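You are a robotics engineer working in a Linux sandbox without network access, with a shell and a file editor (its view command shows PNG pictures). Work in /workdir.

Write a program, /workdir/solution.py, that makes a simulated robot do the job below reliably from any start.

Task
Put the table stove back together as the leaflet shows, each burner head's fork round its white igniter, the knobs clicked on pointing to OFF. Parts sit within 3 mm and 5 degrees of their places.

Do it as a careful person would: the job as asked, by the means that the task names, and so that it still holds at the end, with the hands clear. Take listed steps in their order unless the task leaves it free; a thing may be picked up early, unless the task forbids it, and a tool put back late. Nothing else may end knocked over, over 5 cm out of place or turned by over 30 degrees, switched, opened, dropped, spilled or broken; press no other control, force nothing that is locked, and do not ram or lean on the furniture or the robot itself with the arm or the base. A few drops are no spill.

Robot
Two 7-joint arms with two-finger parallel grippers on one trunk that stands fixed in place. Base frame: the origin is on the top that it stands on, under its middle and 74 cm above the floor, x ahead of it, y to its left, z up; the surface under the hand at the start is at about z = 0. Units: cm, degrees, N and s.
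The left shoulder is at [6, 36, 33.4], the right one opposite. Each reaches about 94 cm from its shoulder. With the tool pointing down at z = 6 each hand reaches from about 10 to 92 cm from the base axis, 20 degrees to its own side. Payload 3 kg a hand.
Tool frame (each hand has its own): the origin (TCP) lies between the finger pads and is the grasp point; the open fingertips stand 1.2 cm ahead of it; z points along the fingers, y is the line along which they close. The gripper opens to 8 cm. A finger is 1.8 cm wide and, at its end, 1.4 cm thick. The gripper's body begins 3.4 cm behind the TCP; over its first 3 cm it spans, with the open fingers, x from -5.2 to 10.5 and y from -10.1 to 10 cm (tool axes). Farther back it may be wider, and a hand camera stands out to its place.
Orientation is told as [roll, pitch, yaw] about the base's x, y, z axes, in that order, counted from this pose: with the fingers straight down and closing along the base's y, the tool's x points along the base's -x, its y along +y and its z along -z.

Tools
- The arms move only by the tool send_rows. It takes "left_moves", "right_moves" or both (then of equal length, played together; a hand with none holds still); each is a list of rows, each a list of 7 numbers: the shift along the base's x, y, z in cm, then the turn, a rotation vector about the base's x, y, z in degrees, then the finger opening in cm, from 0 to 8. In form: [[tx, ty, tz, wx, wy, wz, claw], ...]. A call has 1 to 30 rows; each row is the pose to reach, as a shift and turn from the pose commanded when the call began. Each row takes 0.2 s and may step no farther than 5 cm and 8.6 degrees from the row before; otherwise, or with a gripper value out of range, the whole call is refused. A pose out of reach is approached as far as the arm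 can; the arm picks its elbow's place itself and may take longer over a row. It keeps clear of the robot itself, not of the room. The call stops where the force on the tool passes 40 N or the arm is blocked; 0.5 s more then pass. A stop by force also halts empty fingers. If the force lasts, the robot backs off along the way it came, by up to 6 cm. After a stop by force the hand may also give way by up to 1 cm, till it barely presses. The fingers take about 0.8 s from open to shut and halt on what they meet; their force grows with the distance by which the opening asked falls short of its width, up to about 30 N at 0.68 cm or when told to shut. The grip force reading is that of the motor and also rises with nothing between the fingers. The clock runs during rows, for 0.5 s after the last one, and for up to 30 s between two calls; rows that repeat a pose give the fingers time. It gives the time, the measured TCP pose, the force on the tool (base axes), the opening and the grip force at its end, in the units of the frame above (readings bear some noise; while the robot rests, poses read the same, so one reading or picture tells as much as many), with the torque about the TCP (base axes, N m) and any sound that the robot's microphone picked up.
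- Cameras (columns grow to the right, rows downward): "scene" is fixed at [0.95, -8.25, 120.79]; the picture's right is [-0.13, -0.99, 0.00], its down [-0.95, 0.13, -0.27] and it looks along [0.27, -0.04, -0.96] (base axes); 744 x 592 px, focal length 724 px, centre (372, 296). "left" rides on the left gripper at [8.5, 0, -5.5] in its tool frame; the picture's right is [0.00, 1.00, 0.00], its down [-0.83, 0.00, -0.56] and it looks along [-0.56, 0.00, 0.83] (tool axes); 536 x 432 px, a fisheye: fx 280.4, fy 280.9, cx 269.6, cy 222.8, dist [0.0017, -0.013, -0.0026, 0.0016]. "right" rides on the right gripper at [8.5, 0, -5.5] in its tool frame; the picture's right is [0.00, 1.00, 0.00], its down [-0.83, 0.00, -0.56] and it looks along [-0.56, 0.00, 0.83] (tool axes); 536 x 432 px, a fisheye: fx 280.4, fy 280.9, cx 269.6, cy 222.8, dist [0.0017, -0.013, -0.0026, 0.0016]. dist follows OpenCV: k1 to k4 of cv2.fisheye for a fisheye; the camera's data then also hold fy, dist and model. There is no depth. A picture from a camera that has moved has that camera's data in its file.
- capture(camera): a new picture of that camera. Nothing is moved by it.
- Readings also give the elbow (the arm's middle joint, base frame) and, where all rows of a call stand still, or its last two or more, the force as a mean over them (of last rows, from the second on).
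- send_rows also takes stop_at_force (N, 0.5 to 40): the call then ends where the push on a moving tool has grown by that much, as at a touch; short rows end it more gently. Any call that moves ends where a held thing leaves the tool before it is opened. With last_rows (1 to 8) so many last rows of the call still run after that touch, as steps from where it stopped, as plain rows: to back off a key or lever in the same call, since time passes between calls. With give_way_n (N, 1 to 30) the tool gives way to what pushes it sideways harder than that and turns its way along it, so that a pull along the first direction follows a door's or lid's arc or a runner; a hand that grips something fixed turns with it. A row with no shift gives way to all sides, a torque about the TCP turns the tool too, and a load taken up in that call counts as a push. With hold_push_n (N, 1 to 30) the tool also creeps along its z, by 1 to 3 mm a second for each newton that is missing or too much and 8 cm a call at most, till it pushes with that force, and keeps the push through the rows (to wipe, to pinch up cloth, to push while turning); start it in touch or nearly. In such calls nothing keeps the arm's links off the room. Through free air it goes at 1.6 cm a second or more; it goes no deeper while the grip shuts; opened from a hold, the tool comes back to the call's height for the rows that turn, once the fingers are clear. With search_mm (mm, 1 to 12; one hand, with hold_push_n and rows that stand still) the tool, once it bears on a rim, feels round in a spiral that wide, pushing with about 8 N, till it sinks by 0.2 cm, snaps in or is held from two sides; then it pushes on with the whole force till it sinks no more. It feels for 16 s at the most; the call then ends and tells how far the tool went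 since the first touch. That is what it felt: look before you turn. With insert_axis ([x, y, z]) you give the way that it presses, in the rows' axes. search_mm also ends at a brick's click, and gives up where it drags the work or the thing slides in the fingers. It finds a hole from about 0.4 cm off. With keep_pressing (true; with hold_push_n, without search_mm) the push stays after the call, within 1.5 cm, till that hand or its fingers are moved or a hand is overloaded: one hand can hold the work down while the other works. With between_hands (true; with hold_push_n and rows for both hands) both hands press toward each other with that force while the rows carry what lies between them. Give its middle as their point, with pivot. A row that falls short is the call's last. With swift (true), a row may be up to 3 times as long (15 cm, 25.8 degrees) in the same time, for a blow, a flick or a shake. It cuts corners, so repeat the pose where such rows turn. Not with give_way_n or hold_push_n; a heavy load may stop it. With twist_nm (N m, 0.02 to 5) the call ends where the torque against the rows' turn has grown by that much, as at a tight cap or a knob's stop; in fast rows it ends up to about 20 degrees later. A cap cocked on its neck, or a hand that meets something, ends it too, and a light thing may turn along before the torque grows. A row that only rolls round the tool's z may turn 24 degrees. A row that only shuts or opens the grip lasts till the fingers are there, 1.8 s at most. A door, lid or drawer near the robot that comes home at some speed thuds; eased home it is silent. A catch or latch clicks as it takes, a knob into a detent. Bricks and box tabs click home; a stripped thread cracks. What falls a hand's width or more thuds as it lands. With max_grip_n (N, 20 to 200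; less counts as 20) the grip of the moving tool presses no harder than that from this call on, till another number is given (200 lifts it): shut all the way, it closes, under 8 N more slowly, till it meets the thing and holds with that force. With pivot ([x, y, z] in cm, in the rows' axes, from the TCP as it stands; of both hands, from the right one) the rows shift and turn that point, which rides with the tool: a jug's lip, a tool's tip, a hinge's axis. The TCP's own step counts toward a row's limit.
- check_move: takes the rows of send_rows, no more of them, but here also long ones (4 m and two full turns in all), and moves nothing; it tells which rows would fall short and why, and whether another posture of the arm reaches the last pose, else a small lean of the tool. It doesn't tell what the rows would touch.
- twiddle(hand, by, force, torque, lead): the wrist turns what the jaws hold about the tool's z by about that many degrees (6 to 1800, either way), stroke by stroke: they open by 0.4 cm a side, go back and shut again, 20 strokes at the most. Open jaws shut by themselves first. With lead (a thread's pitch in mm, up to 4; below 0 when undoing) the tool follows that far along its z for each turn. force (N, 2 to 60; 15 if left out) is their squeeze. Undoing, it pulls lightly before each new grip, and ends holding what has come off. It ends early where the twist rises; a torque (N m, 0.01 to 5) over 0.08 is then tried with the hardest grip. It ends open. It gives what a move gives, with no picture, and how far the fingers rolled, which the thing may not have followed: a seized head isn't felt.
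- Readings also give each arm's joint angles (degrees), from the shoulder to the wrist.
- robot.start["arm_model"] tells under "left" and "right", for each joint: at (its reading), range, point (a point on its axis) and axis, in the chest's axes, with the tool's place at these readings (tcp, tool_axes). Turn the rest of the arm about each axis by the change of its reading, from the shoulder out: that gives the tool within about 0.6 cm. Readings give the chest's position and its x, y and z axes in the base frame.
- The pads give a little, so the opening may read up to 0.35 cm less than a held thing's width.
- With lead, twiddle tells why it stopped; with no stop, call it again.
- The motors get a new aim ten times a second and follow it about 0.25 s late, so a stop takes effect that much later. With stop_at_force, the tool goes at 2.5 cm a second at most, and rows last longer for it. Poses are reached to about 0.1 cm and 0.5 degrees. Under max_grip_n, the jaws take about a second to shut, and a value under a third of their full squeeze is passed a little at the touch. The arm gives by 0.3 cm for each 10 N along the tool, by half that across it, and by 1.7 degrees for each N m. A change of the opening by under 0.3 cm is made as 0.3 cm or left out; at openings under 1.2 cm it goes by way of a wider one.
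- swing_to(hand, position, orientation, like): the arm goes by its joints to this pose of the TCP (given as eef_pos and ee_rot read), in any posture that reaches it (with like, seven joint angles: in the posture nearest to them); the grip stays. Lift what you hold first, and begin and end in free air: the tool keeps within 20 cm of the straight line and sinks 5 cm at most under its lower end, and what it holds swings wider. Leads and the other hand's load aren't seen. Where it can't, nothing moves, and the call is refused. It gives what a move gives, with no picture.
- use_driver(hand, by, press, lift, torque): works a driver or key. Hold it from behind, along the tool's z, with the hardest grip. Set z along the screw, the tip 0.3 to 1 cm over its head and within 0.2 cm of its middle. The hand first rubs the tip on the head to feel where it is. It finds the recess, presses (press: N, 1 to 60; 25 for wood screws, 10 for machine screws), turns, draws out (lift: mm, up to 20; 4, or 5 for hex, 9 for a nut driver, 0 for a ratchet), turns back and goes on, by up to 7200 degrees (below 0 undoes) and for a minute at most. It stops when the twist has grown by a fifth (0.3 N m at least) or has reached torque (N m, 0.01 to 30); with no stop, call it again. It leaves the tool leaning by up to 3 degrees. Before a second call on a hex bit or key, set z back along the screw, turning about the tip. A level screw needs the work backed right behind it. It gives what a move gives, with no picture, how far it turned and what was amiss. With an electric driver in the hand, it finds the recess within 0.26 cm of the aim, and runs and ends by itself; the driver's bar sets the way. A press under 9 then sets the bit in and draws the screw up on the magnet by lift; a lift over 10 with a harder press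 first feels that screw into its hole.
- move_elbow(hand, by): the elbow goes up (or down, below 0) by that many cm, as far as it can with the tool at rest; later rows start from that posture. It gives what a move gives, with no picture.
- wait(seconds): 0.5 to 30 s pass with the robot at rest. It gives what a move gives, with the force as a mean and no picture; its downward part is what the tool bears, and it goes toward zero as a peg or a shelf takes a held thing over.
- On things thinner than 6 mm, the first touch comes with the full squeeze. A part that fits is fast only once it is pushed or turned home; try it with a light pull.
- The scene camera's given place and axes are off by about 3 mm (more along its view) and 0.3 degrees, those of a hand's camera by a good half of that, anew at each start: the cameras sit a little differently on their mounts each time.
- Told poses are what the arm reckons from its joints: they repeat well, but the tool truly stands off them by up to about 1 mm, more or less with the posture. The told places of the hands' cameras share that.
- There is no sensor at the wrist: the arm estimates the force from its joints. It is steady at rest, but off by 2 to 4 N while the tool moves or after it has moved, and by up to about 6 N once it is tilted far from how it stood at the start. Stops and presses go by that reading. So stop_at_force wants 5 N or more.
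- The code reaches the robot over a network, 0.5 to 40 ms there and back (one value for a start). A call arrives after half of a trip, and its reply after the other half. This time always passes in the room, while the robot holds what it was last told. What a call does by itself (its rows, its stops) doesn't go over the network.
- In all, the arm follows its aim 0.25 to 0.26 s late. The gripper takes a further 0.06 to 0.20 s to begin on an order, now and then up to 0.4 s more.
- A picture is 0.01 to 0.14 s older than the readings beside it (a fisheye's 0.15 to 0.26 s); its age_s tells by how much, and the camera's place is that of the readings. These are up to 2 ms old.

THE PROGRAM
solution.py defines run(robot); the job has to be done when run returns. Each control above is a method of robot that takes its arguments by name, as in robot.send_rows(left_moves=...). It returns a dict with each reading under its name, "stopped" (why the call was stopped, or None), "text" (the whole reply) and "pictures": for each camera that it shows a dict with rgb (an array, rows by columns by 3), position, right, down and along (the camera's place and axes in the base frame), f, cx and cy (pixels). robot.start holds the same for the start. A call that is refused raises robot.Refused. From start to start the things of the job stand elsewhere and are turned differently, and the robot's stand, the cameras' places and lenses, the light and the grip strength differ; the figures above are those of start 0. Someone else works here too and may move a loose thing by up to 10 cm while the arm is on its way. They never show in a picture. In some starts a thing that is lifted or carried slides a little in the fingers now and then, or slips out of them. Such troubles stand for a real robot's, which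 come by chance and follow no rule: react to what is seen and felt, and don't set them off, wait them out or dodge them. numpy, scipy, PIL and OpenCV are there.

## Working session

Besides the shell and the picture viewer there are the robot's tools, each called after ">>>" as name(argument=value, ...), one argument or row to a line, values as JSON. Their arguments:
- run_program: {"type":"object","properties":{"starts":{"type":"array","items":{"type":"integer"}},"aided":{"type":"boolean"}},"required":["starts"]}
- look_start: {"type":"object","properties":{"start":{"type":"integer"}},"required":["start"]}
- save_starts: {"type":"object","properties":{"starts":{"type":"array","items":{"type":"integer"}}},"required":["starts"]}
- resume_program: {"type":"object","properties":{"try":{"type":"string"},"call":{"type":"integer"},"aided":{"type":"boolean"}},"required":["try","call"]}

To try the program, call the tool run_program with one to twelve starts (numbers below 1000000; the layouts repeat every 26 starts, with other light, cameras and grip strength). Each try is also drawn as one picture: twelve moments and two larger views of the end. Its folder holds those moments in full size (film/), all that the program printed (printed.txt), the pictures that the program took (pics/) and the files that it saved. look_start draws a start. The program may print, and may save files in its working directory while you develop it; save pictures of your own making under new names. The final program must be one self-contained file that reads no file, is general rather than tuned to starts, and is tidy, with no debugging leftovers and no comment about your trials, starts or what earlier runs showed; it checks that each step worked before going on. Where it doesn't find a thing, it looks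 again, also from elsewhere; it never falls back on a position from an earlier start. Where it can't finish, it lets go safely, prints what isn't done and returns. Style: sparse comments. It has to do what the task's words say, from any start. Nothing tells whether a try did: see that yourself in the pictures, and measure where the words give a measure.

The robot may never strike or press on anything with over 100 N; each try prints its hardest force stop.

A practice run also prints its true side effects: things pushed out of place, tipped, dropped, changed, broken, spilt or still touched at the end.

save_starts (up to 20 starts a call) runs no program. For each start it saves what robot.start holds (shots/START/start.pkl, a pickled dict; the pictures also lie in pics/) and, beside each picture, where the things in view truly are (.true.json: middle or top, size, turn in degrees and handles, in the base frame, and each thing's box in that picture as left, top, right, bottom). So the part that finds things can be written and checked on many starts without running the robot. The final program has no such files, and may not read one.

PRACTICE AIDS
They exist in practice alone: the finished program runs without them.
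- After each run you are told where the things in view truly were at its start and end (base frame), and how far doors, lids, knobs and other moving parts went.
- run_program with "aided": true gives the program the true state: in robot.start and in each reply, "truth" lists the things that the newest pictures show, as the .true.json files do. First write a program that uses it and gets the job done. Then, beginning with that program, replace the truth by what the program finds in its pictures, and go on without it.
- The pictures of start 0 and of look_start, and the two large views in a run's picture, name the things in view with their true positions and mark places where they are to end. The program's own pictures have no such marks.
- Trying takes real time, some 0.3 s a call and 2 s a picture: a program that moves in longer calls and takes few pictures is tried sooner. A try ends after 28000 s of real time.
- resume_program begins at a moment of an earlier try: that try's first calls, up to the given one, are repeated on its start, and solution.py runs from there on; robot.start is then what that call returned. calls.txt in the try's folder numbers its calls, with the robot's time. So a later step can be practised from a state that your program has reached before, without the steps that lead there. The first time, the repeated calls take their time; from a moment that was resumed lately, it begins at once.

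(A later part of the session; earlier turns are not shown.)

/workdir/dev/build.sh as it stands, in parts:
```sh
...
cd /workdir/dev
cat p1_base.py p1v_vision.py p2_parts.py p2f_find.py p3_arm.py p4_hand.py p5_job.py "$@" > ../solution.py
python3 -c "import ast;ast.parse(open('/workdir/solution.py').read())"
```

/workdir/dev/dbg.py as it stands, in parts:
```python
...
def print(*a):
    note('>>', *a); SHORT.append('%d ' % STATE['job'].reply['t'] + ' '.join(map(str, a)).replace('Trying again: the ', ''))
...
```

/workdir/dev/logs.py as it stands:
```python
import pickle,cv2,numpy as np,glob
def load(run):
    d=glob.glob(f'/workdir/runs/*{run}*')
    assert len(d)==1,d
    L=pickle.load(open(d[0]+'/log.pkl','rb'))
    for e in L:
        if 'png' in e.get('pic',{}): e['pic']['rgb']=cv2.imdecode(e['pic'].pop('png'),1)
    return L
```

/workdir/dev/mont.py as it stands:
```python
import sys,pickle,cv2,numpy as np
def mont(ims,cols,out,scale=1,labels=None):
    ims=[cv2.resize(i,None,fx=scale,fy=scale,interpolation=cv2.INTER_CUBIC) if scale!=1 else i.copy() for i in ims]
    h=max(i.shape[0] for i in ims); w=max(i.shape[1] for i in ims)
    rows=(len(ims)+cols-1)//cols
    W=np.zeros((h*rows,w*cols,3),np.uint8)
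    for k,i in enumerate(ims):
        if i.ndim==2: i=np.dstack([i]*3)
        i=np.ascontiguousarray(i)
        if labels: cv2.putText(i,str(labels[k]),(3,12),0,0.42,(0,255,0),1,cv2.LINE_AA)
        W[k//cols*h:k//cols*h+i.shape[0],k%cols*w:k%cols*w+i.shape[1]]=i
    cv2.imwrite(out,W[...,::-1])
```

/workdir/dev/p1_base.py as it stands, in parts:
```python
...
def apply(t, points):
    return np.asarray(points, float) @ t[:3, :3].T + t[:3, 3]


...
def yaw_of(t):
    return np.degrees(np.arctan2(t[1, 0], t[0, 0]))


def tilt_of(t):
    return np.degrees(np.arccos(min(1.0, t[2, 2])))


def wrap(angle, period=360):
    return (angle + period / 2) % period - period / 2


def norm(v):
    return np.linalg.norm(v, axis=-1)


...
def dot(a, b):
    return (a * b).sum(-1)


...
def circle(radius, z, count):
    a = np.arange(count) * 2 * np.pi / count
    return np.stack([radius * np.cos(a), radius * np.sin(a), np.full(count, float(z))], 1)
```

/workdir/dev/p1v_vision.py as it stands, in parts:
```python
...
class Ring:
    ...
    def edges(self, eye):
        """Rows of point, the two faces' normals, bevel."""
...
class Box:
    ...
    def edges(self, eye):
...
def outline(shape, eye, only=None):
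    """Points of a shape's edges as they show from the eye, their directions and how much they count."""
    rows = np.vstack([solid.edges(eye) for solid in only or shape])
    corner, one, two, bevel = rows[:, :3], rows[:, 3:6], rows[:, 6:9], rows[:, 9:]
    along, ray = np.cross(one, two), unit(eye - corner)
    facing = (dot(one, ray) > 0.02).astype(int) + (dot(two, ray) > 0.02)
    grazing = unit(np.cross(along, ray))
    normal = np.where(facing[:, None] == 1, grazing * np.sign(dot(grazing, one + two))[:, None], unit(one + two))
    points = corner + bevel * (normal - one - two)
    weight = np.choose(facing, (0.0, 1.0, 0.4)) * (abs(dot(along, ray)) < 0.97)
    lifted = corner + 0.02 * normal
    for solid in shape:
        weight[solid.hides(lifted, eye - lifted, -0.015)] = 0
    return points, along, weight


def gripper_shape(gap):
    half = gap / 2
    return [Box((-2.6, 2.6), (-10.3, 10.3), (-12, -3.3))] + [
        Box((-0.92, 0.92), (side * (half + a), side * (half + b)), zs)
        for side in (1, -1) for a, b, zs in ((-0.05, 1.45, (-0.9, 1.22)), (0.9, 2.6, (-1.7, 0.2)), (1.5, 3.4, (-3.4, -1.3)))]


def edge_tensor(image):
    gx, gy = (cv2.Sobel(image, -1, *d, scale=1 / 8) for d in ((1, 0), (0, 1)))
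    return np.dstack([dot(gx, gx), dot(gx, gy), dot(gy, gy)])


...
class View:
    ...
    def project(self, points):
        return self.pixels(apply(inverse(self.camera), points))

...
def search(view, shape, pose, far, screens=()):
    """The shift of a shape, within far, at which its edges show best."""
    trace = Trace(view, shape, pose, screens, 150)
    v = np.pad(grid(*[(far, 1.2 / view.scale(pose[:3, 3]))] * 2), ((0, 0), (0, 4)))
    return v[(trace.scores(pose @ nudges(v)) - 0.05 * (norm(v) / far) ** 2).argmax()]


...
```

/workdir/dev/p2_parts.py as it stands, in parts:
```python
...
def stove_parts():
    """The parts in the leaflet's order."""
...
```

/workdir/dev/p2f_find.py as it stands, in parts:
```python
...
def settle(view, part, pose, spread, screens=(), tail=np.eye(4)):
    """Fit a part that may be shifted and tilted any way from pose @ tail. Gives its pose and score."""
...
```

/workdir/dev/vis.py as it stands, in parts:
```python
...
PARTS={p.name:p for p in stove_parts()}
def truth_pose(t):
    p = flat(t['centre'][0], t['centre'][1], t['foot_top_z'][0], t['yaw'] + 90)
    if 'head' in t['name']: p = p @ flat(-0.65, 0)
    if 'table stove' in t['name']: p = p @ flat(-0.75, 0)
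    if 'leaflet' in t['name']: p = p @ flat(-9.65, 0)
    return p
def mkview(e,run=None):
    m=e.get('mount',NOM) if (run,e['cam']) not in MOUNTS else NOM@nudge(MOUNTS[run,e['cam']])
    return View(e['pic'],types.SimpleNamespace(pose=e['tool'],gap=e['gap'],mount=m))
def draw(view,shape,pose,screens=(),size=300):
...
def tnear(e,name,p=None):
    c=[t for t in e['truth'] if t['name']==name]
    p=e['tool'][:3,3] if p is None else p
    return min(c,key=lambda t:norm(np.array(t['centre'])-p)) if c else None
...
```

```bash
cd /workdir/runs; awk '$1>415 && $1<525' 013_start40/trace.txt | cut -c1-200; echo; awk '$1>590 && $1<700' 013_start38/trace.txt | cut -c1-330; sed -n 1,3p 013_start38/calls.txt | cut -c1-300
```

```text
 417.2   #59 match large burner cap 0.88 err [0.03 0.02 0.  ] yaw 0.0 tilt 0.0/0 true [47.0, 39.5, 0.7]
 419.6   #60 locate 0.76 moved [-0.   -0.06] 0.00
 428.0   #61 inspect large burner cap 0.70 err [-0.08 -0.18 -0.09] yaw 0.0 tilt 1.3/0 true [47.1, 39.6, 14.2] gap 5.7
 433.9   #62 inspect large burner cap 0.70 err [-0.07  0.01 -0.06] yaw 0.0 tilt 0.9/1 true [43.4, 1.8, 15.5] gap 5.7
 433.9   #62 sight_stove 0.87 moved [0.04 0.  ] -0.02
 433.9   #62 sight 0.59 moved [-0.    0.05] -0.00
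 436.5   #63 inspect large burner cap 0.66 err [-0.17  0.16  0.14] yaw 0.0 tilt 5.7/0 true [43.3, 1.8, 11.5] gap 5.7
 441.1      send_rows left [43.36  1.72 10.14] F [-0.3, -0.7, -1.7] gap 5.7 | the force on the tool changed by as much as was asked; the commanded p | []
 441.1   high 0.77
 443.4   #64 inspect large burner cap 0.69 err [-0.16  0.11  0.17] yaw 0.0 tilt 1.5/4 true [43.4, 1.8, 12.7] gap 5.7
 445.9   #65 inspect large burner cap 0.66 err [-0.04  0.05  0.05] yaw 0.0 tilt 5.3/5 true [43.4, 1.7, 15.2] gap 5.7
 445.9   #65 sight_stove 0.87 moved [-0.01  0.02] -0.00
 445.9   #65 sight 0.52 moved [ 0.07 -0.03] 0.00
 448.5   #66 inspect large burner cap 0.68 err [-0.17  0.15  0.1 ] yaw 0.0 tilt 5.3/0 true [43.3, 1.8, 11.5] gap 5.7
 453.0      send_rows left [43.54  1.72 10.23] F [-1.0, 0.3, 0.7] gap 5.7 | the force on the tool changed by as much as was asked; the commanded p | []
 453.0   high 0.85
 455.3   #67 inspect large burner cap 0.66 err [-0.22  0.15  0.16] yaw 0.0 tilt 0.2/5 true [43.5, 1.7, 12.7] gap 5.7
 458.1   #68 inspect large burner cap 0.68 err [-0.12  0.08  0.01] yaw 0.0 tilt 5.5/5 true [43.5, 1.7, 15.2] gap 5.7
 458.1   #68 sight_stove 0.90 moved [-0.02 -0.01] -0.02
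 458.1   #68 sight 0.52 moved [0.02 0.  ] -0.00
 460.7   #69 inspect large burner cap 0.70 err [-0.24  0.07  0.08] yaw 0.0 tilt 5.7/0 true [43.4, 1.9, 11.6] gap 5.7
 465.0      send_rows left [43.57  1.71 10.23] F [-1.0, -0.1, -0.1] gap 5.7 | the force on the tool changed by as much as was asked; the commanded p | []
 465.0   high 0.84
 467.3   #70 inspect large burner cap 0.67 err [-0.17  0.11  0.16] yaw 0.0 tilt 0.2/5 true [43.4, 1.8, 12.8] gap 5.7
 467.3 >> Trying again: the large burner cap does not go home.
 480.6      send_rows left [42.17 42.06  1.46] F [0.7, 1.0, 0.7] gap 5.7 | the force on the tool changed by as much as was asked; the commanded p | []
 480.6   high 0.28
 483.7 PLAN large burner cap [41.95 41.99  0.  ] left 15 [0.   0.   0.12] 0 cpu 1.0
 491.8   #71 match large burner cap 0.90 err [0.03 0.06 0.  ] yaw 0.0 tilt 0.0/0 true [42.2, 42.0, 0.7]
 494.3   #72 locate 0.75 moved [ 0.01 -0.  ] -0.00
 502.5   #73 inspect large burner cap 0.71 err [0.06 0.07 0.04] yaw 0.0 tilt 0.2/0 true [42.1, 42.0, 14.1] gap 5.7
 509.6   #74 inspect large burner cap 0.72 err [ 0.03 -0.05  0.06] yaw 0.0 tilt 0.3/0 true [43.2, 1.9, 15.3] gap 5.7
 509.6   #74 sight_stove 0.90 moved [ 0.05 -0.02] 0.03
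 509.6   #74 sight 0.68 moved [-0.01  0.  ] -0.00
 512.2   #75 inspect large burner cap 0.64 err [0.03 0.   0.02] yaw 0.0 tilt 0.3/0 true [43.3, 1.9, 11.5] gap 5.7
 517.7      send_rows left [43.34  1.76  9.51] F [-0.7, -0.4, 0.1] gap 5.7 | the force on the tool changed by as much as was asked; the commanded p | []
 517.7   high 0.00
 521.7   #76 sight_stove 0.95 moved [-0.02  0.  ] 0.02
 521.7   #76 verify large burner cap 0.89 err [-0.02 -0.01  0.01] yaw 0.0 tilt 2.7/0 true [43.4, 1.8, 8.9] gap 6.6
 521.7 FITTED large burner cap [ 0.16 -0.02] 0.0
 521.7 PLAN small burner cap [ 31.72 -51.02   0.  ] right 210 [0.   0.   0.12] 0 cpu 1.2

 599.4   #86 match gas knob 0.85 err [ 0.   -0.05  0.01] yaw -0.8 tilt 0.0/0 true [16.1, -24.4, 1.4]
 599.4    REFUSED swing_to the left arm refused a move: it found no way there; nothing moved [-58.  23. -16. 119.   5.  27. 194.] [-69.  35. -10. 120.  14.  13. 179.]
 601.4      send_rows left [ 17.14 -24.29   6.34] F [2.5, -0.7, 0.9] gap 2.47 | None | ["left hand out of reach, approached as far as the arm can: row 7 (row 7: the arm would meet the robot's body; short by 1.9 cm and 0.0 degrees)"]
 602.4   #87 locate 0.83 moved [-0.01  0.  ] -0.37
 603.2      send_rows left [ 17.14 -24.29   6.34] F [2.5, -1.0, 0.9] gap 2.47 | None | ["left hand out of reach, approached as far as the arm can: row 1 (row 1: the arm would meet the robot's body; short by 1.0 cm and 0.0 degrees)"]
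 604.1      send_rows left [ 17.14 -24.29   6.34] F [2.7, -0.8, 1.0] gap 2.47 | None | ["left hand out of reach, approached as far as the arm can: row 2 (row 2: the arm would meet the robot's body; short by 0.5 cm and 0.0 degrees)"]
 604.1 >> Trying again: the fingers did not get down to the gas knob.
 606.4 PLAN gas knob [ 16.1  -24.46   0.  ] left 180 [0. 0. 2.] 12 cpu 2.7
 616.7   #88 match gas knob 0.78 err [0.01 0.   0.01] yaw 0.6 tilt 0.0/0 true [16.1, -24.4, 1.4]
 619.0   #89 locate 0.84 moved [-0.02 -0.02] -0.32
 626.5   #90 inspect gas knob 0.88 err [ 0.01 -0.05 -0.02] yaw 1.2 tilt 1.0/1 true [23.1, -24.5, 14.9] gap 1.01
 631.2   #91 inspect gas knob 0.81 err [-0.01  0.01  0.05] yaw 0.3 tilt 1.3/0 true [33.0, -4.4, 14.0] gap 1.01
 631.2   #91 sight_stove 0.98 moved [ 0.04 -0.  ] -0.01
 633.6   #92 inspect gas knob 0.79 err [-0.06 -0.01  0.02] yaw 0.4 tilt 0.9/1 true [33.1, -4.4, 10.1] gap 1.01
 638.6      send_rows left [33.24 -4.41  9.59] F [2.5, 0.0, 0.3] gap 1.01 | the force on the tool changed by as much as was asked; the commanded p | []
 638.6   high 0.13
 641.0      send_rows left [33.22 -4.38  9.45] F [1.9, -1.4, 0.7] gap 1.01 | the force on the tool changed by as much as was asked; the commanded p | ['heard: snap']
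 645.0   #93 sight_stove 0.98 moved [ 0.04 -0.01] 0.03
 645.0   #93 verify gas knob 0.85 err [ 0.    0.02 -0.07] yaw 1.4 tilt 1.1/0 true [33.0, -4.4, 7.5] gap 1.8
 645.0 FITTED gas knob [-0.06 -0.  ] 1.3
 645.0 PLAN gas knob [41.4  16.54  0.  ] right 180 [0.   0.   1.42] 0 cpu 0.1
 657.0   #94 match gas knob 0.76 err [0.01 0.03 0.01] yaw 0.3 tilt 0.0/0 true [41.4, 16.5, 1.4]
 659.2   #95 locate 0.80 moved [-0.03 -0.01] 0.70
 667.5   #96 inspect gas knob 0.90 err [-0.03 -0.06 -0.07] yaw 0.3 tilt 1.7/0 true [41.4, 16.5, 14.9] gap 1.01
 671.0   #97 inspect gas knob 0.81 err [-0.11  0.01 -0.02] yaw 0.7 tilt 0.9/1 true [33.1, -11.6, 14.1] gap 1.01
 671.0   #97 sight_stove 0.98 moved [-0.06 -0.01] -0.03
 673.6   #98 inspect gas knob 0.82 err [-0.03  0.03  0.  ] yaw 1.1 tilt 1.9/2 true [33.1, -11.7, 10.1] gap 1.01
 677.5      send_rows right [ 33.01 -11.6    9.89] F [-0.6, -0.1, 0.5] gap 1.01 | the force on the tool changed by as much as was asked; the commanded p | []
 677.5   high 1.10
 682.9      send_rows right [ 32.92 -11.6    8.87] F [0.3, -0.6, 0.3] gap 1.01 | it sank and bears again, or is held from two sides; the commanded pose | ['the right tool went since the first touch: [-0.11, -0.02, 0.05]']
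 685.0      send_rows right [ 32.98 -11.6    8.75] F [2.8, -0.4, -1.2] gap 1.01 | the force on the tool changed by as much as was asked; the commanded p | ['heard: snap']
 689.0   #99 sight_stove 0.98 moved [ 0.   -0.01] -0.03
 689.0   #99 verify gas knob 0.86 err [ 0. -0.  0.] yaw 1.5 tilt 1.0/0 true [33.0, -11.6, 7.5] gap 1.82
 689.0 FITTED gas knob [-0.01  0.01] 0.4
 693.3 >> The stove is together.
1 1.8 s swing_to
2 4.2 s swing_to
3 5.3 s send_rows
```

```bash
cd /workdir/dev && cat > stats.py <<'E'
import re,sys,glob,collections,numpy as np
np.set_printoptions(precision=2,suppress=True,linewidth=200)
D=collections.defaultdict(list); big=[]
for f in sum([sorted(glob.glob(f'/workdir/runs/{p}*/trace.txt')) for p in sys.argv[1:]],[]):
    for l in open(f):
        m=re.search(r'#(\d+) (inspect|verify|match|locate) (.*?) (\d\.\d\d) err \[(.*?)\] yaw (\S+) tilt (\S+)/(\S+)',l)
        if m:
            e=np.array(m[5].split(),float); row=[float(m[4]),np.hypot(*e[:2]),abs(e[2]),abs(float(m[6])),abs(float(m[7])-float(m[8]))]
            D[m[2],m[3]].append(row)
            if row[1]>.17 or row[2]>.2 or row[3]>3 or row[4]>3.5: big.append(f.split('/')[3]+' '+l.strip()[:120])
for k in sorted(D):
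    a=np.array(D[k]); print(k,len(a),'score min/med %.2f %.2f'%(a[:,0].min(),np.median(a[:,0])),'med',np.median(a[:,1:],0),'p90',np.percentile(a[:,1:],90,axis=0))
print('\n'.join(big[:int(60)]))
E
python3 stats.py 013
```

```text
('inspect', 'coffee pot ring') 18 score min/med 0.57 0.70 med [0.04 0.03 0.   0.45] p90 [0.09 0.05 0.   0.9 ]
('inspect', 'gas knob') 36 score min/med 0.65 0.80 med [0.07 0.05 0.7  0.65] p90 [0.14 0.12 1.3  1.8 ]
('inspect', 'large burner cap') 28 score min/med 0.54 0.68 med [0.11 0.04 0.   0.3 ] p90 [0.23 0.15 0.   4.95]
('inspect', 'large burner head') 30 score min/med 0.53 0.61 med [0.07 0.03 0.2  0.4 ] p90 [0.21 0.06 0.61 0.84]
('inspect', 'large drip pan') 32 score min/med 0.70 0.79 med [0.06 0.04 1.2  0.3 ] p90 [0.12 0.09 3.48 0.79]
('inspect', 'large flame crown') 18 score min/med 0.66 0.73 med [0.05 0.03 0.   0.65] p90 [0.09 0.06 0.   0.93]
('inspect', 'large pan support') 18 score min/med 0.64 0.74 med [0.06 0.03 0.3  0.15] p90 [0.09 0.04 0.46 0.33]
('inspect', 'small burner cap') 18 score min/med 0.48 0.75 med [0.1  0.03 0.   0.3 ] p90 [0.14 0.07 0.   2.56]
('inspect', 'small burner head') 30 score min/med 0.54 0.64 med [0.08 0.05 0.4  0.65] p90 [0.12 0.11 0.83 1.01]
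('inspect', 'small drip pan') 27 score min/med 0.72 0.77 med [0.07 0.03 0.7  0.3 ] p90 [0.14 0.06 1.54 0.92]
('inspect', 'small flame crown') 27 score min/med 0.60 0.69 med [0.08 0.05 0.   0.8 ] p90 [0.14 0.11 0.   1.3 ]
('inspect', 'small pan support') 18 score min/med 0.59 0.69 med [0.05 0.04 0.3  0.25] p90 [0.18 0.07 0.53 0.53]
('match', 'coffee pot ring') 7 score min/med 0.57 0.70 med [0.06 0.   0.   0.  ] p90 [0.15 0.   0.   0.  ]
('match', 'gas knob') 13 score min/med 0.69 0.77 med [0.05 0.01 0.8  0.  ] p90 [0.13 0.01 2.48 0.  ]
('match', 'large burner cap') 7 score min/med 0.83 0.88 med [0.05 0.   0.   0.  ] p90 [0.16 0.   0.   0.  ]
('match', 'large burner head') 10 score min/med 0.64 0.73 med [0.07 0.   0.3  0.  ] p90 [0.21 0.   0.54 0.  ]
('match', 'large drip pan') 12 score min/med 0.74 0.83 med [0.07 0.   0.4  0.  ] p90 [0.12 0.   0.78 0.  ]
('match', 'large flame crown') 6 score min/med 0.41 0.46 med [0.06 0.   0.   0.  ] p90 [0.17 0.   0.   0.  ]
('match', 'large pan support') 7 score min/med 0.72 0.78 med [0.08 0.   0.4  0.  ] p90 [0.11 0.   0.48 0.  ]
('match', 'small burner cap') 7 score min/med 0.73 0.83 med [0.06 0.   0.   0.  ] p90 [0.1 0.  0.  0. ]
('match', 'small burner head') 13 score min/med 0.60 0.68 med [0.08 0.   0.4  0.  ] p90 [0.22 0.   0.78 0.  ]
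('match', 'small drip pan') 9 score min/med 0.80 0.85 med [0.07 0.   0.4  0.  ] p90 [0.17 0.   1.24 0.  ]
('match', 'small flame crown') 6 score min/med 0.39 0.46 med [0.04 0.   0.   0.  ] p90 [0.09 0.   0.   0.  ]
('match', 'small pan support') 8 score min/med 0.68 0.69 med [0.06 0.   0.45 0.  ] p90 [0.14 0.   0.6  0.  ]
('verify', 'coffee pot ring') 6 score min/med 0.68 0.72 med [0.06 0.06 0.   1.  ] p90 [0.1  0.08 0.   1.45]
('verify', 'gas knob') 12 score min/med 0.74 0.81 med [0.06 0.02 1.5  1.15] p90 [0.1  0.07 1.98 1.48]
('verify', 'large burner cap') 6 score min/med 0.78 0.83 med [0.06 0.05 0.   1.65] p90 [0.16 0.08 0.   2.8 ]
('verify', 'large burner head') 8 score min/med 0.49 0.55 med [0.06 0.01 0.5  1.1 ] p90 [0.15 0.04 0.88 1.5 ]
('verify', 'large drip pan') 8 score min/med 0.69 0.75 med [0.08 0.04 0.7  0.3 ] p90 [0.12 0.07 1.72 0.83]
('verify', 'large flame crown') 6 score min/med 0.46 0.48 med [0.06 0.03 0.   0.4 ] p90 [0.08 0.05 0.   0.65]
('verify', 'large pan support') 6 score min/med 0.65 0.71 med [0.06 0.06 0.1  0.25] p90 [0.1  0.08 0.25 0.35]
('verify', 'small burner cap') 6 score min/med 0.60 0.76 med [0.08 0.06 0.   1.6 ] p90 [0.11 0.1  0.   3.05]
('verify', 'small burner head') 9 score min/med 0.04 0.56 med [0.11 0.04 0.6  1.  ] p90 [ 4.44  0.66 25.56 16.54]
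('verify', 'small drip pan') 8 score min/med 0.66 0.71 med [0.05 0.02 0.45 0.65] p90 [0.13 0.03 0.69 1.02]
('verify', 'small flame crown') 6 score min/med 0.44 0.49 med [0.07 0.02 0.   0.55] p90 [0.13 0.03 0.   0.8 ]
('verify', 'small pan support') 6 score min/med 0.64 0.68 med [0.04 0.07 0.2  0.25] p90 [0.1  0.11 0.4  0.5 ]
013_start27 279.1   #37 verify small burner head 0.04 err [-2.19 -3.62 -0.71] yaw 36.2 tilt 1.1/19 true [45.8, -4.7, 7.9] gap 6.15
013_start28 107.5   #14 inspect large drip pan 0.82 err [ 0.02 -0.    0.01] yaw -3.6 tilt 20.8/21 true [22.0, 34.4, 13.9] gap 0.32
013_start28 278.2   #38 verify small burner head 0.05 err [-2.21 -4.77 -0.65] yaw 22.9 tilt 0.8/17 true [45.9, -3.7, 7.8] gap 6.12
013_start30 219.6   #26 inspect large drip pan 0.74 err [ 0.05 -0.01  0.01] yaw 3.2 tilt 0.9/1 true [38.8, 3.4, 13.1] gap 0.3
013_start30 222.9   #27 inspect large drip pan 0.80 err [0.02 0.01 0.  ] yaw 4.8 tilt 0.5/0 true [44.2, 9.3, 9.3] gap 0.3
013_start30 228.8   #28 inspect large drip pan 0.72 err [-0.01 -0.01 -0.06] yaw 3.5 tilt 0.1/0 true [44.3, 9.3, 10.7] gap 0.3
013_start30 231.8   #29 inspect large drip pan 0.72 err [ 0.02 -0.02 -0.08] yaw 3.3 tilt 0.1/0 true [38.5, 3.7, 13.3] gap 0.3
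013_start30 235.2   #30 inspect large drip pan 0.79 err [-0.03 -0.05 -0.01] yaw 4.1 tilt 0.3/0 true [44.3, 9.4, 9.3] gap 0.3
013_start30 241.2   #31 inspect large drip pan 0.75 err [ 0.01 -0.06 -0.02] yaw 3.3 tilt 0.6/1 true [44.3, 9.3, 10.8] gap 0.3
013_start32 186.0   #27 match large burner head 0.68 err [ 0.19 -0.11  0.  ] yaw 0.3 tilt 0.0/0 true [31.6, 50.7, 0.9]
013_start32 197.6   #29 inspect large burner head 0.70 err [ 0.14 -0.17 -0.1 ] yaw 0.5 tilt 0.6/1 true [31.5, 50.7, 14.4] gap 5.35
013_start32 236.2   #33 match small burner head 0.68 err [ 0.19 -0.06 -0.  ] yaw -0.8 tilt 0.0/0 true [36.7, -44.5, 0.9]
013_start32 296.5   #41 match small burner head 0.68 err [ 0.08 -0.23  0.  ] yaw -0.3 tilt 0.0/0 true [30.7, -50.4, 0.9]
013_start32 328.4   #46 verify small burner head 0.57 err [-0.05 -0.14  0.04] yaw -7.0 tilt 1.3/0 true [43.3, -7.7, 7.2] gap 4.77
013_start32 383.9   #56 match large flame crown 0.44 err [0.16 0.16 0.  ] yaw 0.0 tilt 0.0/0 true [14.4, -8.3, 0.6]
013_start32 661.5   #103 match coffee pot ring 0.59 err [-0.22  0.06  0.  ] yaw 0.0 tilt 0.0/0 true [12.5, 2.7, 0.6]
013_start32 752.5   #118 inspect gas knob 0.74 err [-0.14  0.07  0.22] yaw -0.6 tilt 2.5/1 true [33.1, -0.5, 13.5] gap 1.01
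013_start34 159.2   #20 match small drip pan 0.89 err [-0.17  0.02  0.  ] yaw -0.1 tilt 0.0/0 true [22.7, -39.6, 0.7]
013_start34 186.6   #25 verify small drip pan 0.77 err [-0.1  -0.16 -0.02] yaw 0.4 tilt 0.2/0 true [45.0, -19.5, 6.7] gap 1.55
013_start34 376.9   #53 verify small flame crown 0.58 err [-0.17 -0.06 -0.03] yaw 0.0 tilt 0.5/0 true [45.1, -19.5, 8.2] gap 5.04
013_start36 95.7   #12 match large drip pan 0.78 err [0.18 0.04 0.  ] yaw 0.4 tilt 0.0/0 true [26.8, 16.2, 0.7]
013_start36 106.2   #14 inspect large drip pan 0.72 err [ 0.18  0.05 -0.03] yaw 0.7 tilt 0.8/1 true [26.5, 16.5, 14.1] gap 0.14
013_start36 111.9   #15 inspect large drip pan 0.83 err [ 0.12 -0.2   0.03] yaw -0.1 tilt 5.1/5 true [51.9, -10.7, 12.0] gap 0.13
013_start36 115.3   #16 inspect large drip pan 0.79 err [ 0.08 -0.17 -0.04] yaw -1.3 tilt 0.3/0 true [44.2, -9.0, 9.3] gap 0.13
013_start36 137.7   #18 match small drip pan 0.80 err [ 0.16 -0.1  -0.  ] yaw -1.4 tilt 0.0/0 true [18.2, -57.8, 0.7]
013_start36 149.0   #20 inspect small drip pan 0.75 err [ 0.12 -0.13  0.05] yaw -1.2 tilt 0.4/0 true [18.3, -57.8, 14.1] gap 0.34
013_start36 178.0   #24 match large burner head 0.70 err [ 0.21 -0.04 -0.  ] yaw -0.1 tilt 0.0/0 true [36.1, 30.8, 0.9]
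013_start36 188.9   #26 inspect large burner head 0.61 err [ 0.18 -0.03  0.03] yaw 0.3 tilt 0.1/0 true [36.1, 30.8, 14.3] gap 5.2
013_start36 195.4   #27 inspect large burner head 0.55 err [ 0.11 -0.2   0.03] yaw -0.5 tilt 0.4/0 true [44.8, -8.9, 13.6] gap 5.2
013_start36 205.2   #29 inspect large burner head 0.53 err [ 0.15 -0.15 -0.01] yaw -0.0 tilt 1.8/2 true [44.8, -9.0, 10.5] gap 5.17
013_start36 207.7   #30 inspect large burner head 0.60 err [ 0.11 -0.13  0.04] yaw -0.4 tilt 0.1/0 true [44.8, -9.0, 13.6] gap 5.17
013_start36 210.5   #31 inspect large burner head 0.54 err [ 0.14 -0.18  0.04] yaw -0.5 tilt 0.1/0 true [44.8, -9.0, 9.8] gap 5.17
013_start36 220.1   #32 verify large burner head 0.53 err [ 0.2  -0.16  0.05] yaw -0.4 tilt 1.5/0 true [44.7, -8.9, 7.2] gap 6.17
013_start36 246.8   #35 match small burner head 0.66 err [ 0.09 -0.21 -0.  ] yaw 0.4 tilt 0.0/0 true [29.5, -66.3, 0.9]
013_start36 372.1   #56 match large burner cap 0.87 err [ 0.23 -0.01  0.  ] yaw 0.0 tilt 0.0/0 true [39.5, 18.7, 0.7]
013_start36 382.8   #58 inspect large burner cap 0.71 err [0.21 0.02 0.01] yaw 0.0 tilt 0.2/0 true [39.5, 18.7, 14.2] gap 5.71
013_start36 386.8   #59 inspect large burner cap 0.64 err [ 0.18 -0.13  0.  ] yaw 0.0 tilt 0.1/0 true [43.9, -8.9, 15.4] gap 5.71
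013_start36 389.5   #60 inspect large burner cap 0.54 err [ 0.22 -0.07 -0.02] yaw 0.0 tilt 0.3/0 true [44.0, -9.0, 11.5] gap 5.71
013_start36 399.1   #61 verify large burner cap 0.81 err [ 0.13 -0.15 -0.07] yaw 0.0 tilt 2.9/0 true [44.1, -9.0, 8.9] gap 6.61
013_start36 438.1   #66 inspect small burner cap 0.77 err [ 0.16  0.06 -0.2 ] yaw 0.0 tilt 1.3/4 true [45.0, -29.1, 11.7] gap 4.25
013_start36 562.0   #84 inspect small pan support 0.67 err [-0.08 -0.17 -0.07] yaw -0.5 tilt 0.4/0 true [45.4, -49.6, 16.1] gap 0.59
013_start36 565.2   #85 inspect small pan support 0.59 err [ 0.06 -0.19 -0.04] yaw -0.3 tilt 0.3/1 true [45.1, -28.8, 15.1] gap 0.59
013_start36 567.9   #86 inspect small pan support 0.63 err [ 0.05 -0.17 -0.  ] yaw -0.2 tilt 0.4/0 true [45.1, -29.0, 11.2] gap 0.59
013_start36 660.8   #100 match gas knob 0.69 err [ 0.18 -0.02  0.01] yaw -3.1 tilt 0.0/0 true [30.5, -52.2, 1.4]
013_start38 468.8   #66 inspect small burner cap 0.74 err [ 0.16 -0.15  0.02] yaw 0.0 tilt 4.7/2 true [42.9, -18.3, 11.5] gap 4.25
013_start40 428.0   #61 inspect large burner cap 0.70 err [-0.08 -0.18 -0.09] yaw 0.0 tilt 1.3/0 true [47.1, 39.6, 14.2] gap 5.7
013_start40 436.5   #63 inspect large burner cap 0.66 err [-0.17  0.16  0.14] yaw 0.0 tilt 5.7/0 true [43.3, 1.8, 11.5] gap 5.7
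013_start40 443.4   #64 inspect large burner cap 0.69 err [-0.16  0.11  0.17] yaw 0.0 tilt 1.5/4 true [43.4, 1.8, 12.7] gap 5.7
013_start40 448.5   #66 inspect large burner cap 0.68 err [-0.17  0.15  0.1 ] yaw 0.0 tilt 5.3/0 true [43.3, 1.8, 11.5] gap 5.7
013_start40 455.3   #67 inspect large burner cap 0.66 err [-0.22  0.15  0.16] yaw 0.0 tilt 0.2/5 true [43.5, 1.7, 12.7] gap 5.7
013_start40 460.7   #69 inspect large burner cap 0.70 err [-0.24  0.07  0.08] yaw 0.0 tilt 5.7/0 true [43.4, 1.9, 11.6] gap 5.7
013_start40 467.3   #70 inspect large burner cap 0.67 err [-0.17  0.11  0.16] yaw 0.0 tilt 0.2/5 true [43.4, 1.8, 12.8] gap 5.7
```

```bash
cd /workdir/dev && cat > /tmp/v1.py <<'E'
exec(open('/workdir/dev/vis.py').read())
def show(run,idx,name,L=None,pose=None):
    e=(L or load(run))[idx]; v=mkview(e); p=PARTS[name]; t=tnear(e,name)
    pose=truth_pose(t) if pose is None else pose
    return draw(v,p.shape,pose,size=400)
if __name__=='__main__':
    L=load('013_start40'); ims=[show(0,i,'large burner cap',L) for i in (61,62,63,76)]
    L=load('013_start30'); ims+=[show(0,i,'large drip pan',L) for i in (25,26,27)]
    L=load('013_start32'); ims+=[show(0,46,'small burner head',L), show(0,56,'large flame crown',L),show(0,57,'large flame crown',L),show(0,60,'large flame crown',L),show(0,61,'large flame crown',L)]
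    cv2.imwrite('/tmp/a.png',np.vstack([np.hstack(ims[i:i+4]) for i in (0,4,8)])[...,::-1])
E
python3 /tmp/v1.py; grep -n "large drip pan\|high" /workdir/runs/013_start30/trace.txt | cut -c1-170 | sed -n 8,30p
```

```text
19: 189.4   high 0.23
20: 192.5 PLAN large drip pan [32.02 44.02  0.  ] right 315 [0.   6.42 0.36] 0 cpu 1.4
21: 201.9   #23 match large drip pan 0.81 err [-0.12  0.01  0.  ] yaw 0.1 tilt 0.0/0 true [32.1, 44.2, 0.7]
23: 212.4   #25 inspect large drip pan 0.77 err [-0.07 -0.03  0.05] yaw -0.2 tilt 0.8/0 true [32.1, 44.2, 14.1] gap 0.3
24: 219.6   #26 inspect large drip pan 0.74 err [ 0.05 -0.01  0.01] yaw 3.2 tilt 0.9/1 true [38.8, 3.4, 13.1] gap 0.3
26: 222.9   #27 inspect large drip pan 0.80 err [0.02 0.01 0.  ] yaw 4.8 tilt 0.5/0 true [44.2, 9.3, 9.3] gap 0.3
28: 226.7   high 1.35
29: 228.8   #28 inspect large drip pan 0.72 err [-0.01 -0.01 -0.06] yaw 3.5 tilt 0.1/0 true [44.3, 9.3, 10.7] gap 0.3
30: 231.8   #29 inspect large drip pan 0.72 err [ 0.02 -0.02 -0.08] yaw 3.3 tilt 0.1/0 true [38.5, 3.7, 13.3] gap 0.3
32: 235.2   #30 inspect large drip pan 0.79 err [-0.03 -0.05 -0.01] yaw 4.1 tilt 0.3/0 true [44.3, 9.4, 9.3] gap 0.3
34: 239.1   high 1.36
35: 241.2   #31 inspect large drip pan 0.75 err [ 0.01 -0.06 -0.02] yaw 3.3 tilt 0.6/1 true [44.3, 9.3, 10.8] gap 0.3
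36: 244.2   #32 inspect large drip pan 0.73 err [ 0.01  0.02 -0.01] yaw 2.8 tilt 0.2/0 true [38.5, 3.7, 13.2] gap 0.3
38: 247.6   #33 inspect large drip pan 0.79 err [ 0.01  0.04 -0.02] yaw 2.5 tilt 0.1/0 true [44.2, 9.3, 9.3] gap 0.3
40: 253.6   high -0.02
42: 257.7   #34 verify large drip pan 0.69 err [-0.05  0.01 -0.04] yaw -0.4 tilt 0.1/0 true [44.3, 9.4, 6.7] gap 1.61
43: 257.7 FITTED large drip pan [-0.01  0.07] -3.1
52: 293.6   high 0.07
64: 330.4   high 0.03
76: 367.7   high 0.02
89: 403.0   high 0.04
102: 440.9   high -0.04
115: 475.0   high 0.01
```

View /tmp/a.png

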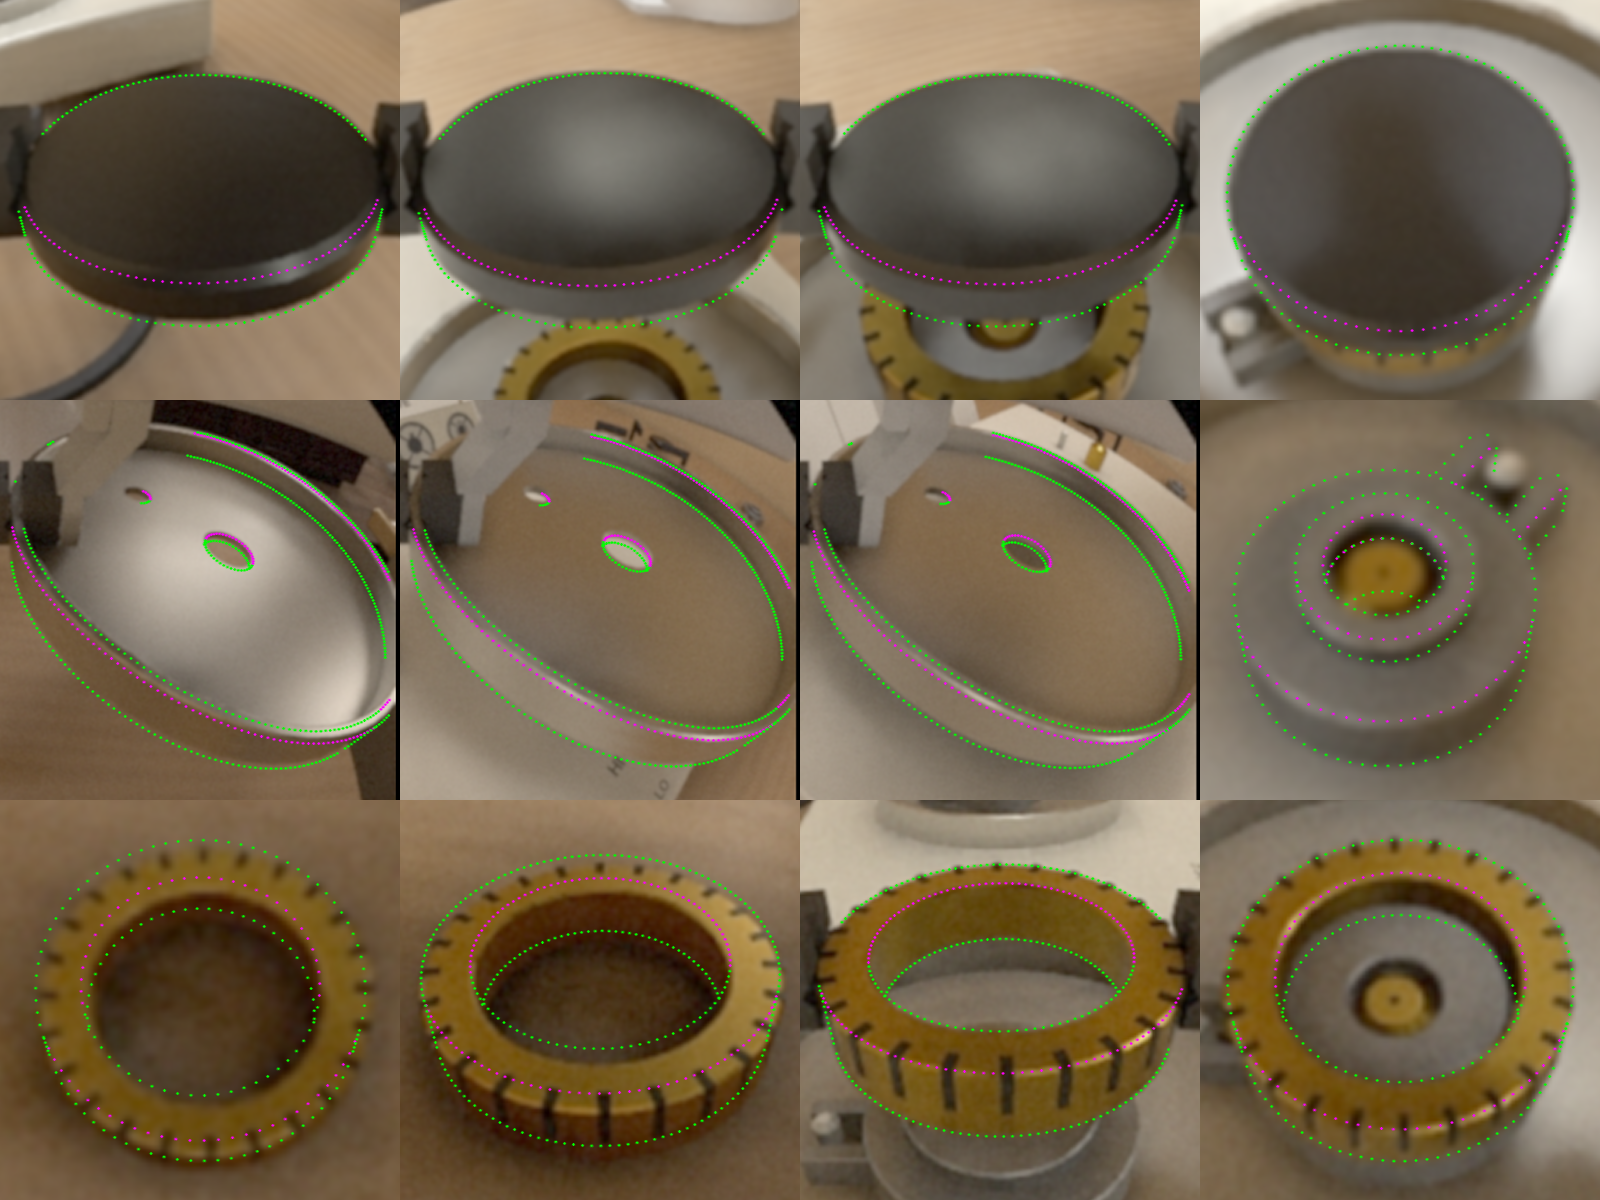

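```bash
cd /workdir/dev && cat > /tmp/v2.py <<'E'
exec(open('/workdir/dev/vis.py').read())
ims=[]
for run,i in (('013_start30',25),('013_start40',61),('013_start38',90),('013_start40',60)):
    e=load(run)[i]; v=mkview(e); im=cv2.resize((v.image**.6*255).astype(np.uint8),None,fx=1.5,fy=1.5)
    for b in gripper_shape(e['gap']):
        b.bevel=0; pts=b.edges(np.array([8.,0,-5]))[:,:3]
        for p in v.project(apply(v.tool,pts))*1.5:
            if np.isfinite(p).all() and abs(p).max()<2000: cv2.circle(im,(int(p[0]),int(p[1])),1,(0,255,0),-1)
    ims.append(im[::-1,::-1])
cv2.imwrite('/tmp/a.png',np.vstack([np.hstack(ims[:2]),np.hstack(ims[2:])])[...,::-1])
E
python3 /tmp/v2.py; grep -h "parts cpu" /workdir/runs/013_*/trace.txt | grep -o "'.crown', [^)]*)" | awk '{print $NF}' | sort | uniq -c | head -30 | tr '\n' ' '
```

```text
      1 0.59)      15 0.6)       1 0.67)       1 0.68)       1 0.71)       8 0.72)      10 0.73)       8 0.74)       8 0.75)       4 0.76)       5 0.77)       6 0.78)       5 0.79)       1 0.8)       2 0.81)       5 0.83)      14 0.84)       7 0.85)      11 0.86)       4 0.87)       2 0.88)       1 0.89) 
```

View /tmp/a.png

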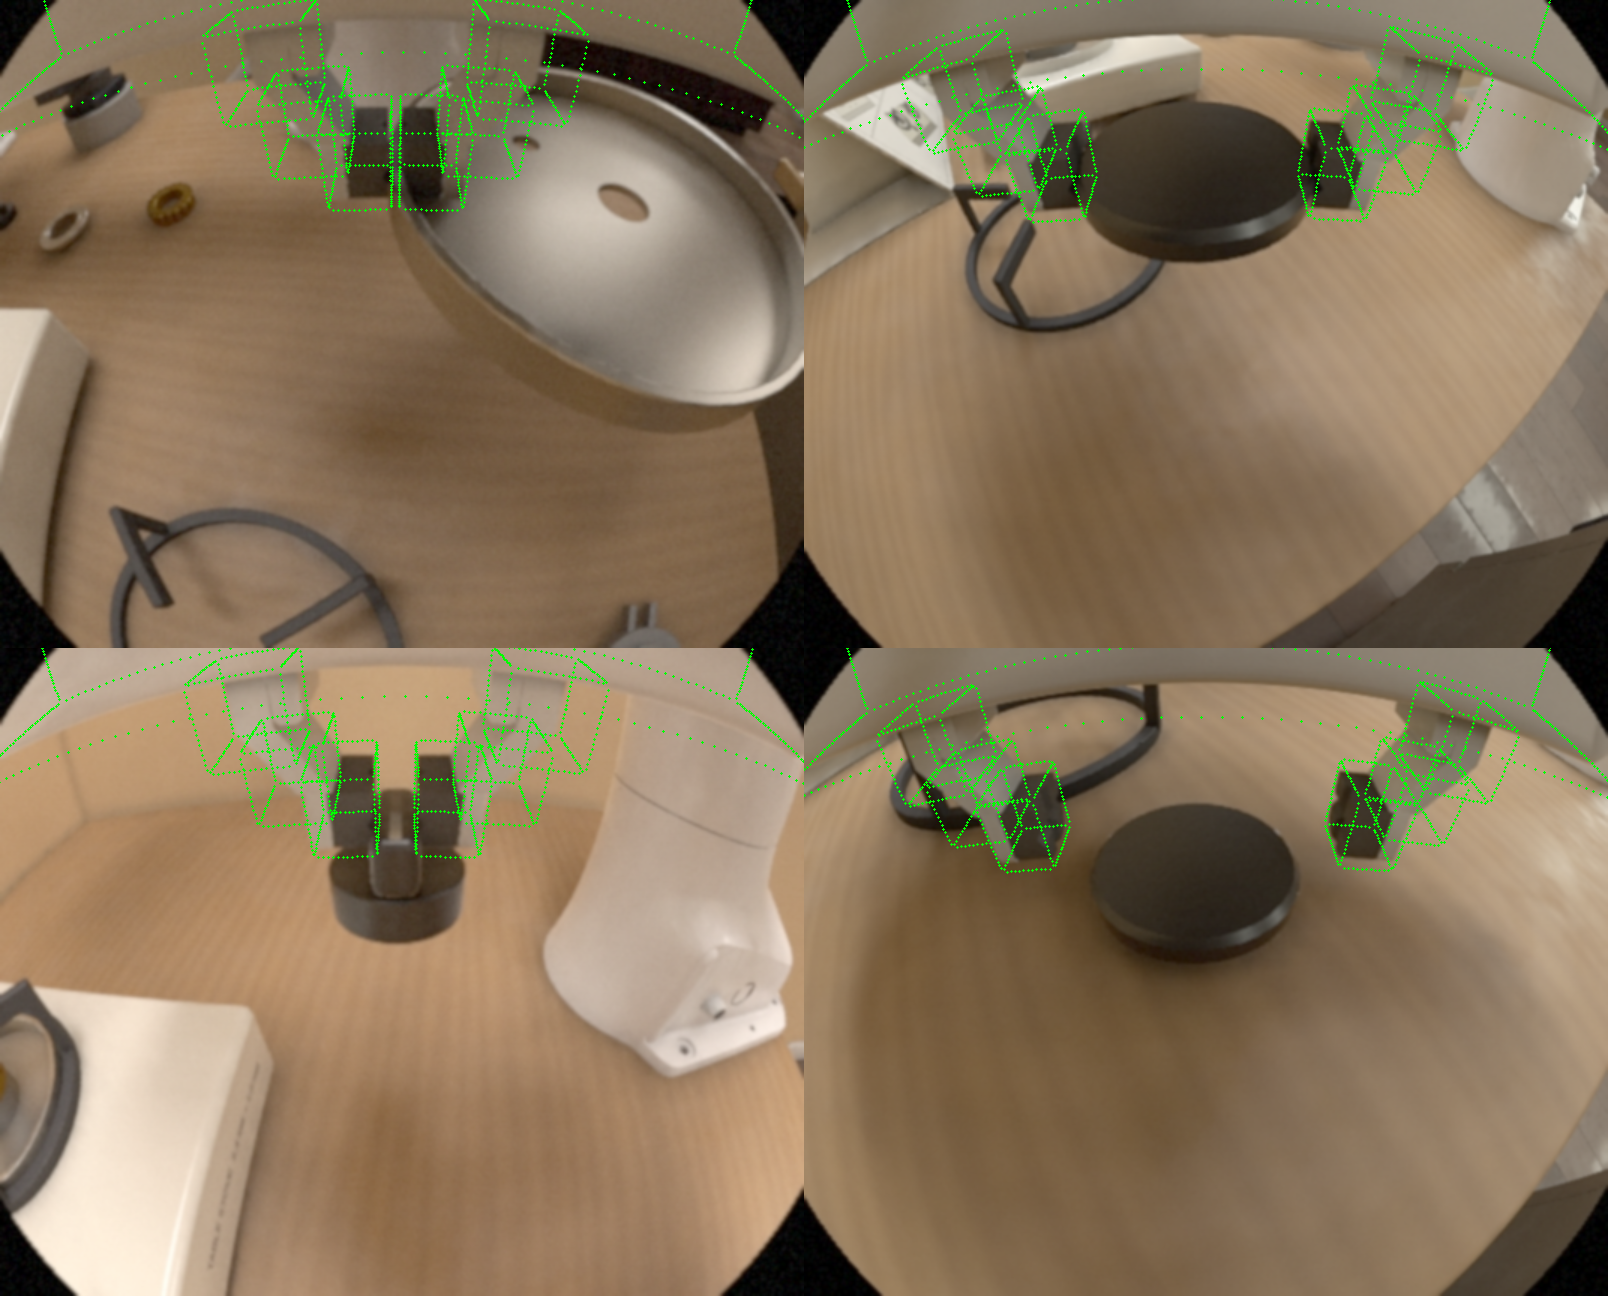

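```bash
cd /workdir/dev && python3 - <<'E'
s=open('p1v_vision.py').read()
old=s[s.index("        Box((-0.92, 0.92)"):s.index("def edge_tensor")]
new='''        Box((-x, x), (side * (half + a), side * (half + b)), zs) for side in (1, -1)
        for x, a, b, zs in ((0.88, -0.05, 1.4, (-0.8, 1.2)), (0.75, 0.8, 2, (-1.7, -0.3)), (0.9, 1.3, 2.8, (-3.4, -1.4)))]


'''
s=s.replace(old,new)
s=s.replace("weight = np.choose(facing, (0.0, 1.0, 0.4)) * (abs(dot(along, ray)) < 0.97)","weight = np.choose(facing, (0.0, 1.0, INNER(bevel[:, 0]))) * (abs(dot(along, ray)) < 0.97)")
open('/tmp/p1v_test.py','w').write(s)
E
cat > /tmp/v3.py <<'E'
exec(open('/workdir/dev/vis.py').read())
exec(open('/tmp/p1v_test.py').read()); exec(open('/workdir/dev/p2_parts.py').read()); PARTS={p.name:p for p in stove_parts()}
import glob,collections
kinds=sys.argv[1].split(','); R=collections.defaultdict(list)
for run in sorted(glob.glob('/workdir/runs/013_*')):
    L=load(run.split('/')[-1])
    for i,e in enumerate(L):
        if e['hold'] is None or not any(k in e['part'] for k in kinds): continue
        p=PARTS[e['part']]; t=tnear(e,e['part']); v=mkview(e)
        if not t: continue
        for w in (0.4,0.15,0.02):
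            INNER=lambda b:np.where(b>0.2,w,0.4)
            pose,sc=settle(v,p,v.tool,(0.35, 0.08, 0.3, 4, 12, 4),tail=e['hold'])
            c=apply(pose,(0.65*(p.kind=='head'),0,p.height/2))-t['centre']
            R[p.kind,w].append((sc,norm(c[:2]),abs(c[2]),abs(tilt_of(pose)-t['tilt']),abs(wrap(yaw_of(pose)-t['yaw']-90,p.period)) if p.period else 0))
            if p.kind=='pan': break
for k,a in R.items():
    a=np.array(a); print(k,len(a),'min %.2f'%a[:,0].min(),'med',np.median(a,0),'p90',np.percentile(a,90,axis=0),'max',a.max(0))
E
python3 /tmp/v3.py cap & python3 /tmp/v3.py 'drip,knob'; wait
```

```text
('cap', 0.4) 46 min 0.48 med [0.69 0.1  0.03 0.31 0.  ] p90 [0.78 0.23 0.12 3.78 0.  ] max [0.85 0.27 0.2  5.69 0.  ]
('cap', 0.15) 46 min 0.55 med [0.77 0.1  0.03 0.32 0.  ] p90 [0.87 0.25 0.15 5.45 0.  ] max [0.89 0.99 0.21 6.53 0.  ]
('cap', 0.02) 46 min 0.60 med [0.82 0.09 0.04 0.3  0.  ] p90 [0.92 0.27 0.15 5.33 0.  ] max [0.95 0.97 0.37 8.71 0.  ]
('pan', 0.4) 59 min 0.71 med [0.78 0.07 0.03 0.31 0.6 ] p90 [0.83 0.14 0.08 0.79 2.25] max [0.88 0.24 0.15 1.51 6.29]
('knob', 0.4) 36 min 0.66 med [0.8  0.07 0.05 0.74 0.63] p90 [0.87 0.14 0.12 1.69 1.32] max [0.91 0.17 0.21 2.59 2.17]
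('knob', 0.15) 36 min 0.66 med [0.8  0.07 0.06 0.65 0.62] p90 [0.87 0.14 0.13 1.59 1.44] max [0.91 0.17 0.21 3.21 2.12]
('knob', 0.02) 36 min 0.66 med [0.8  0.07 0.06 0.61 0.66] p90 [0.87 0.14 0.12 1.64 1.45] max [0.91 0.17 0.21 3.23 2.13]
```

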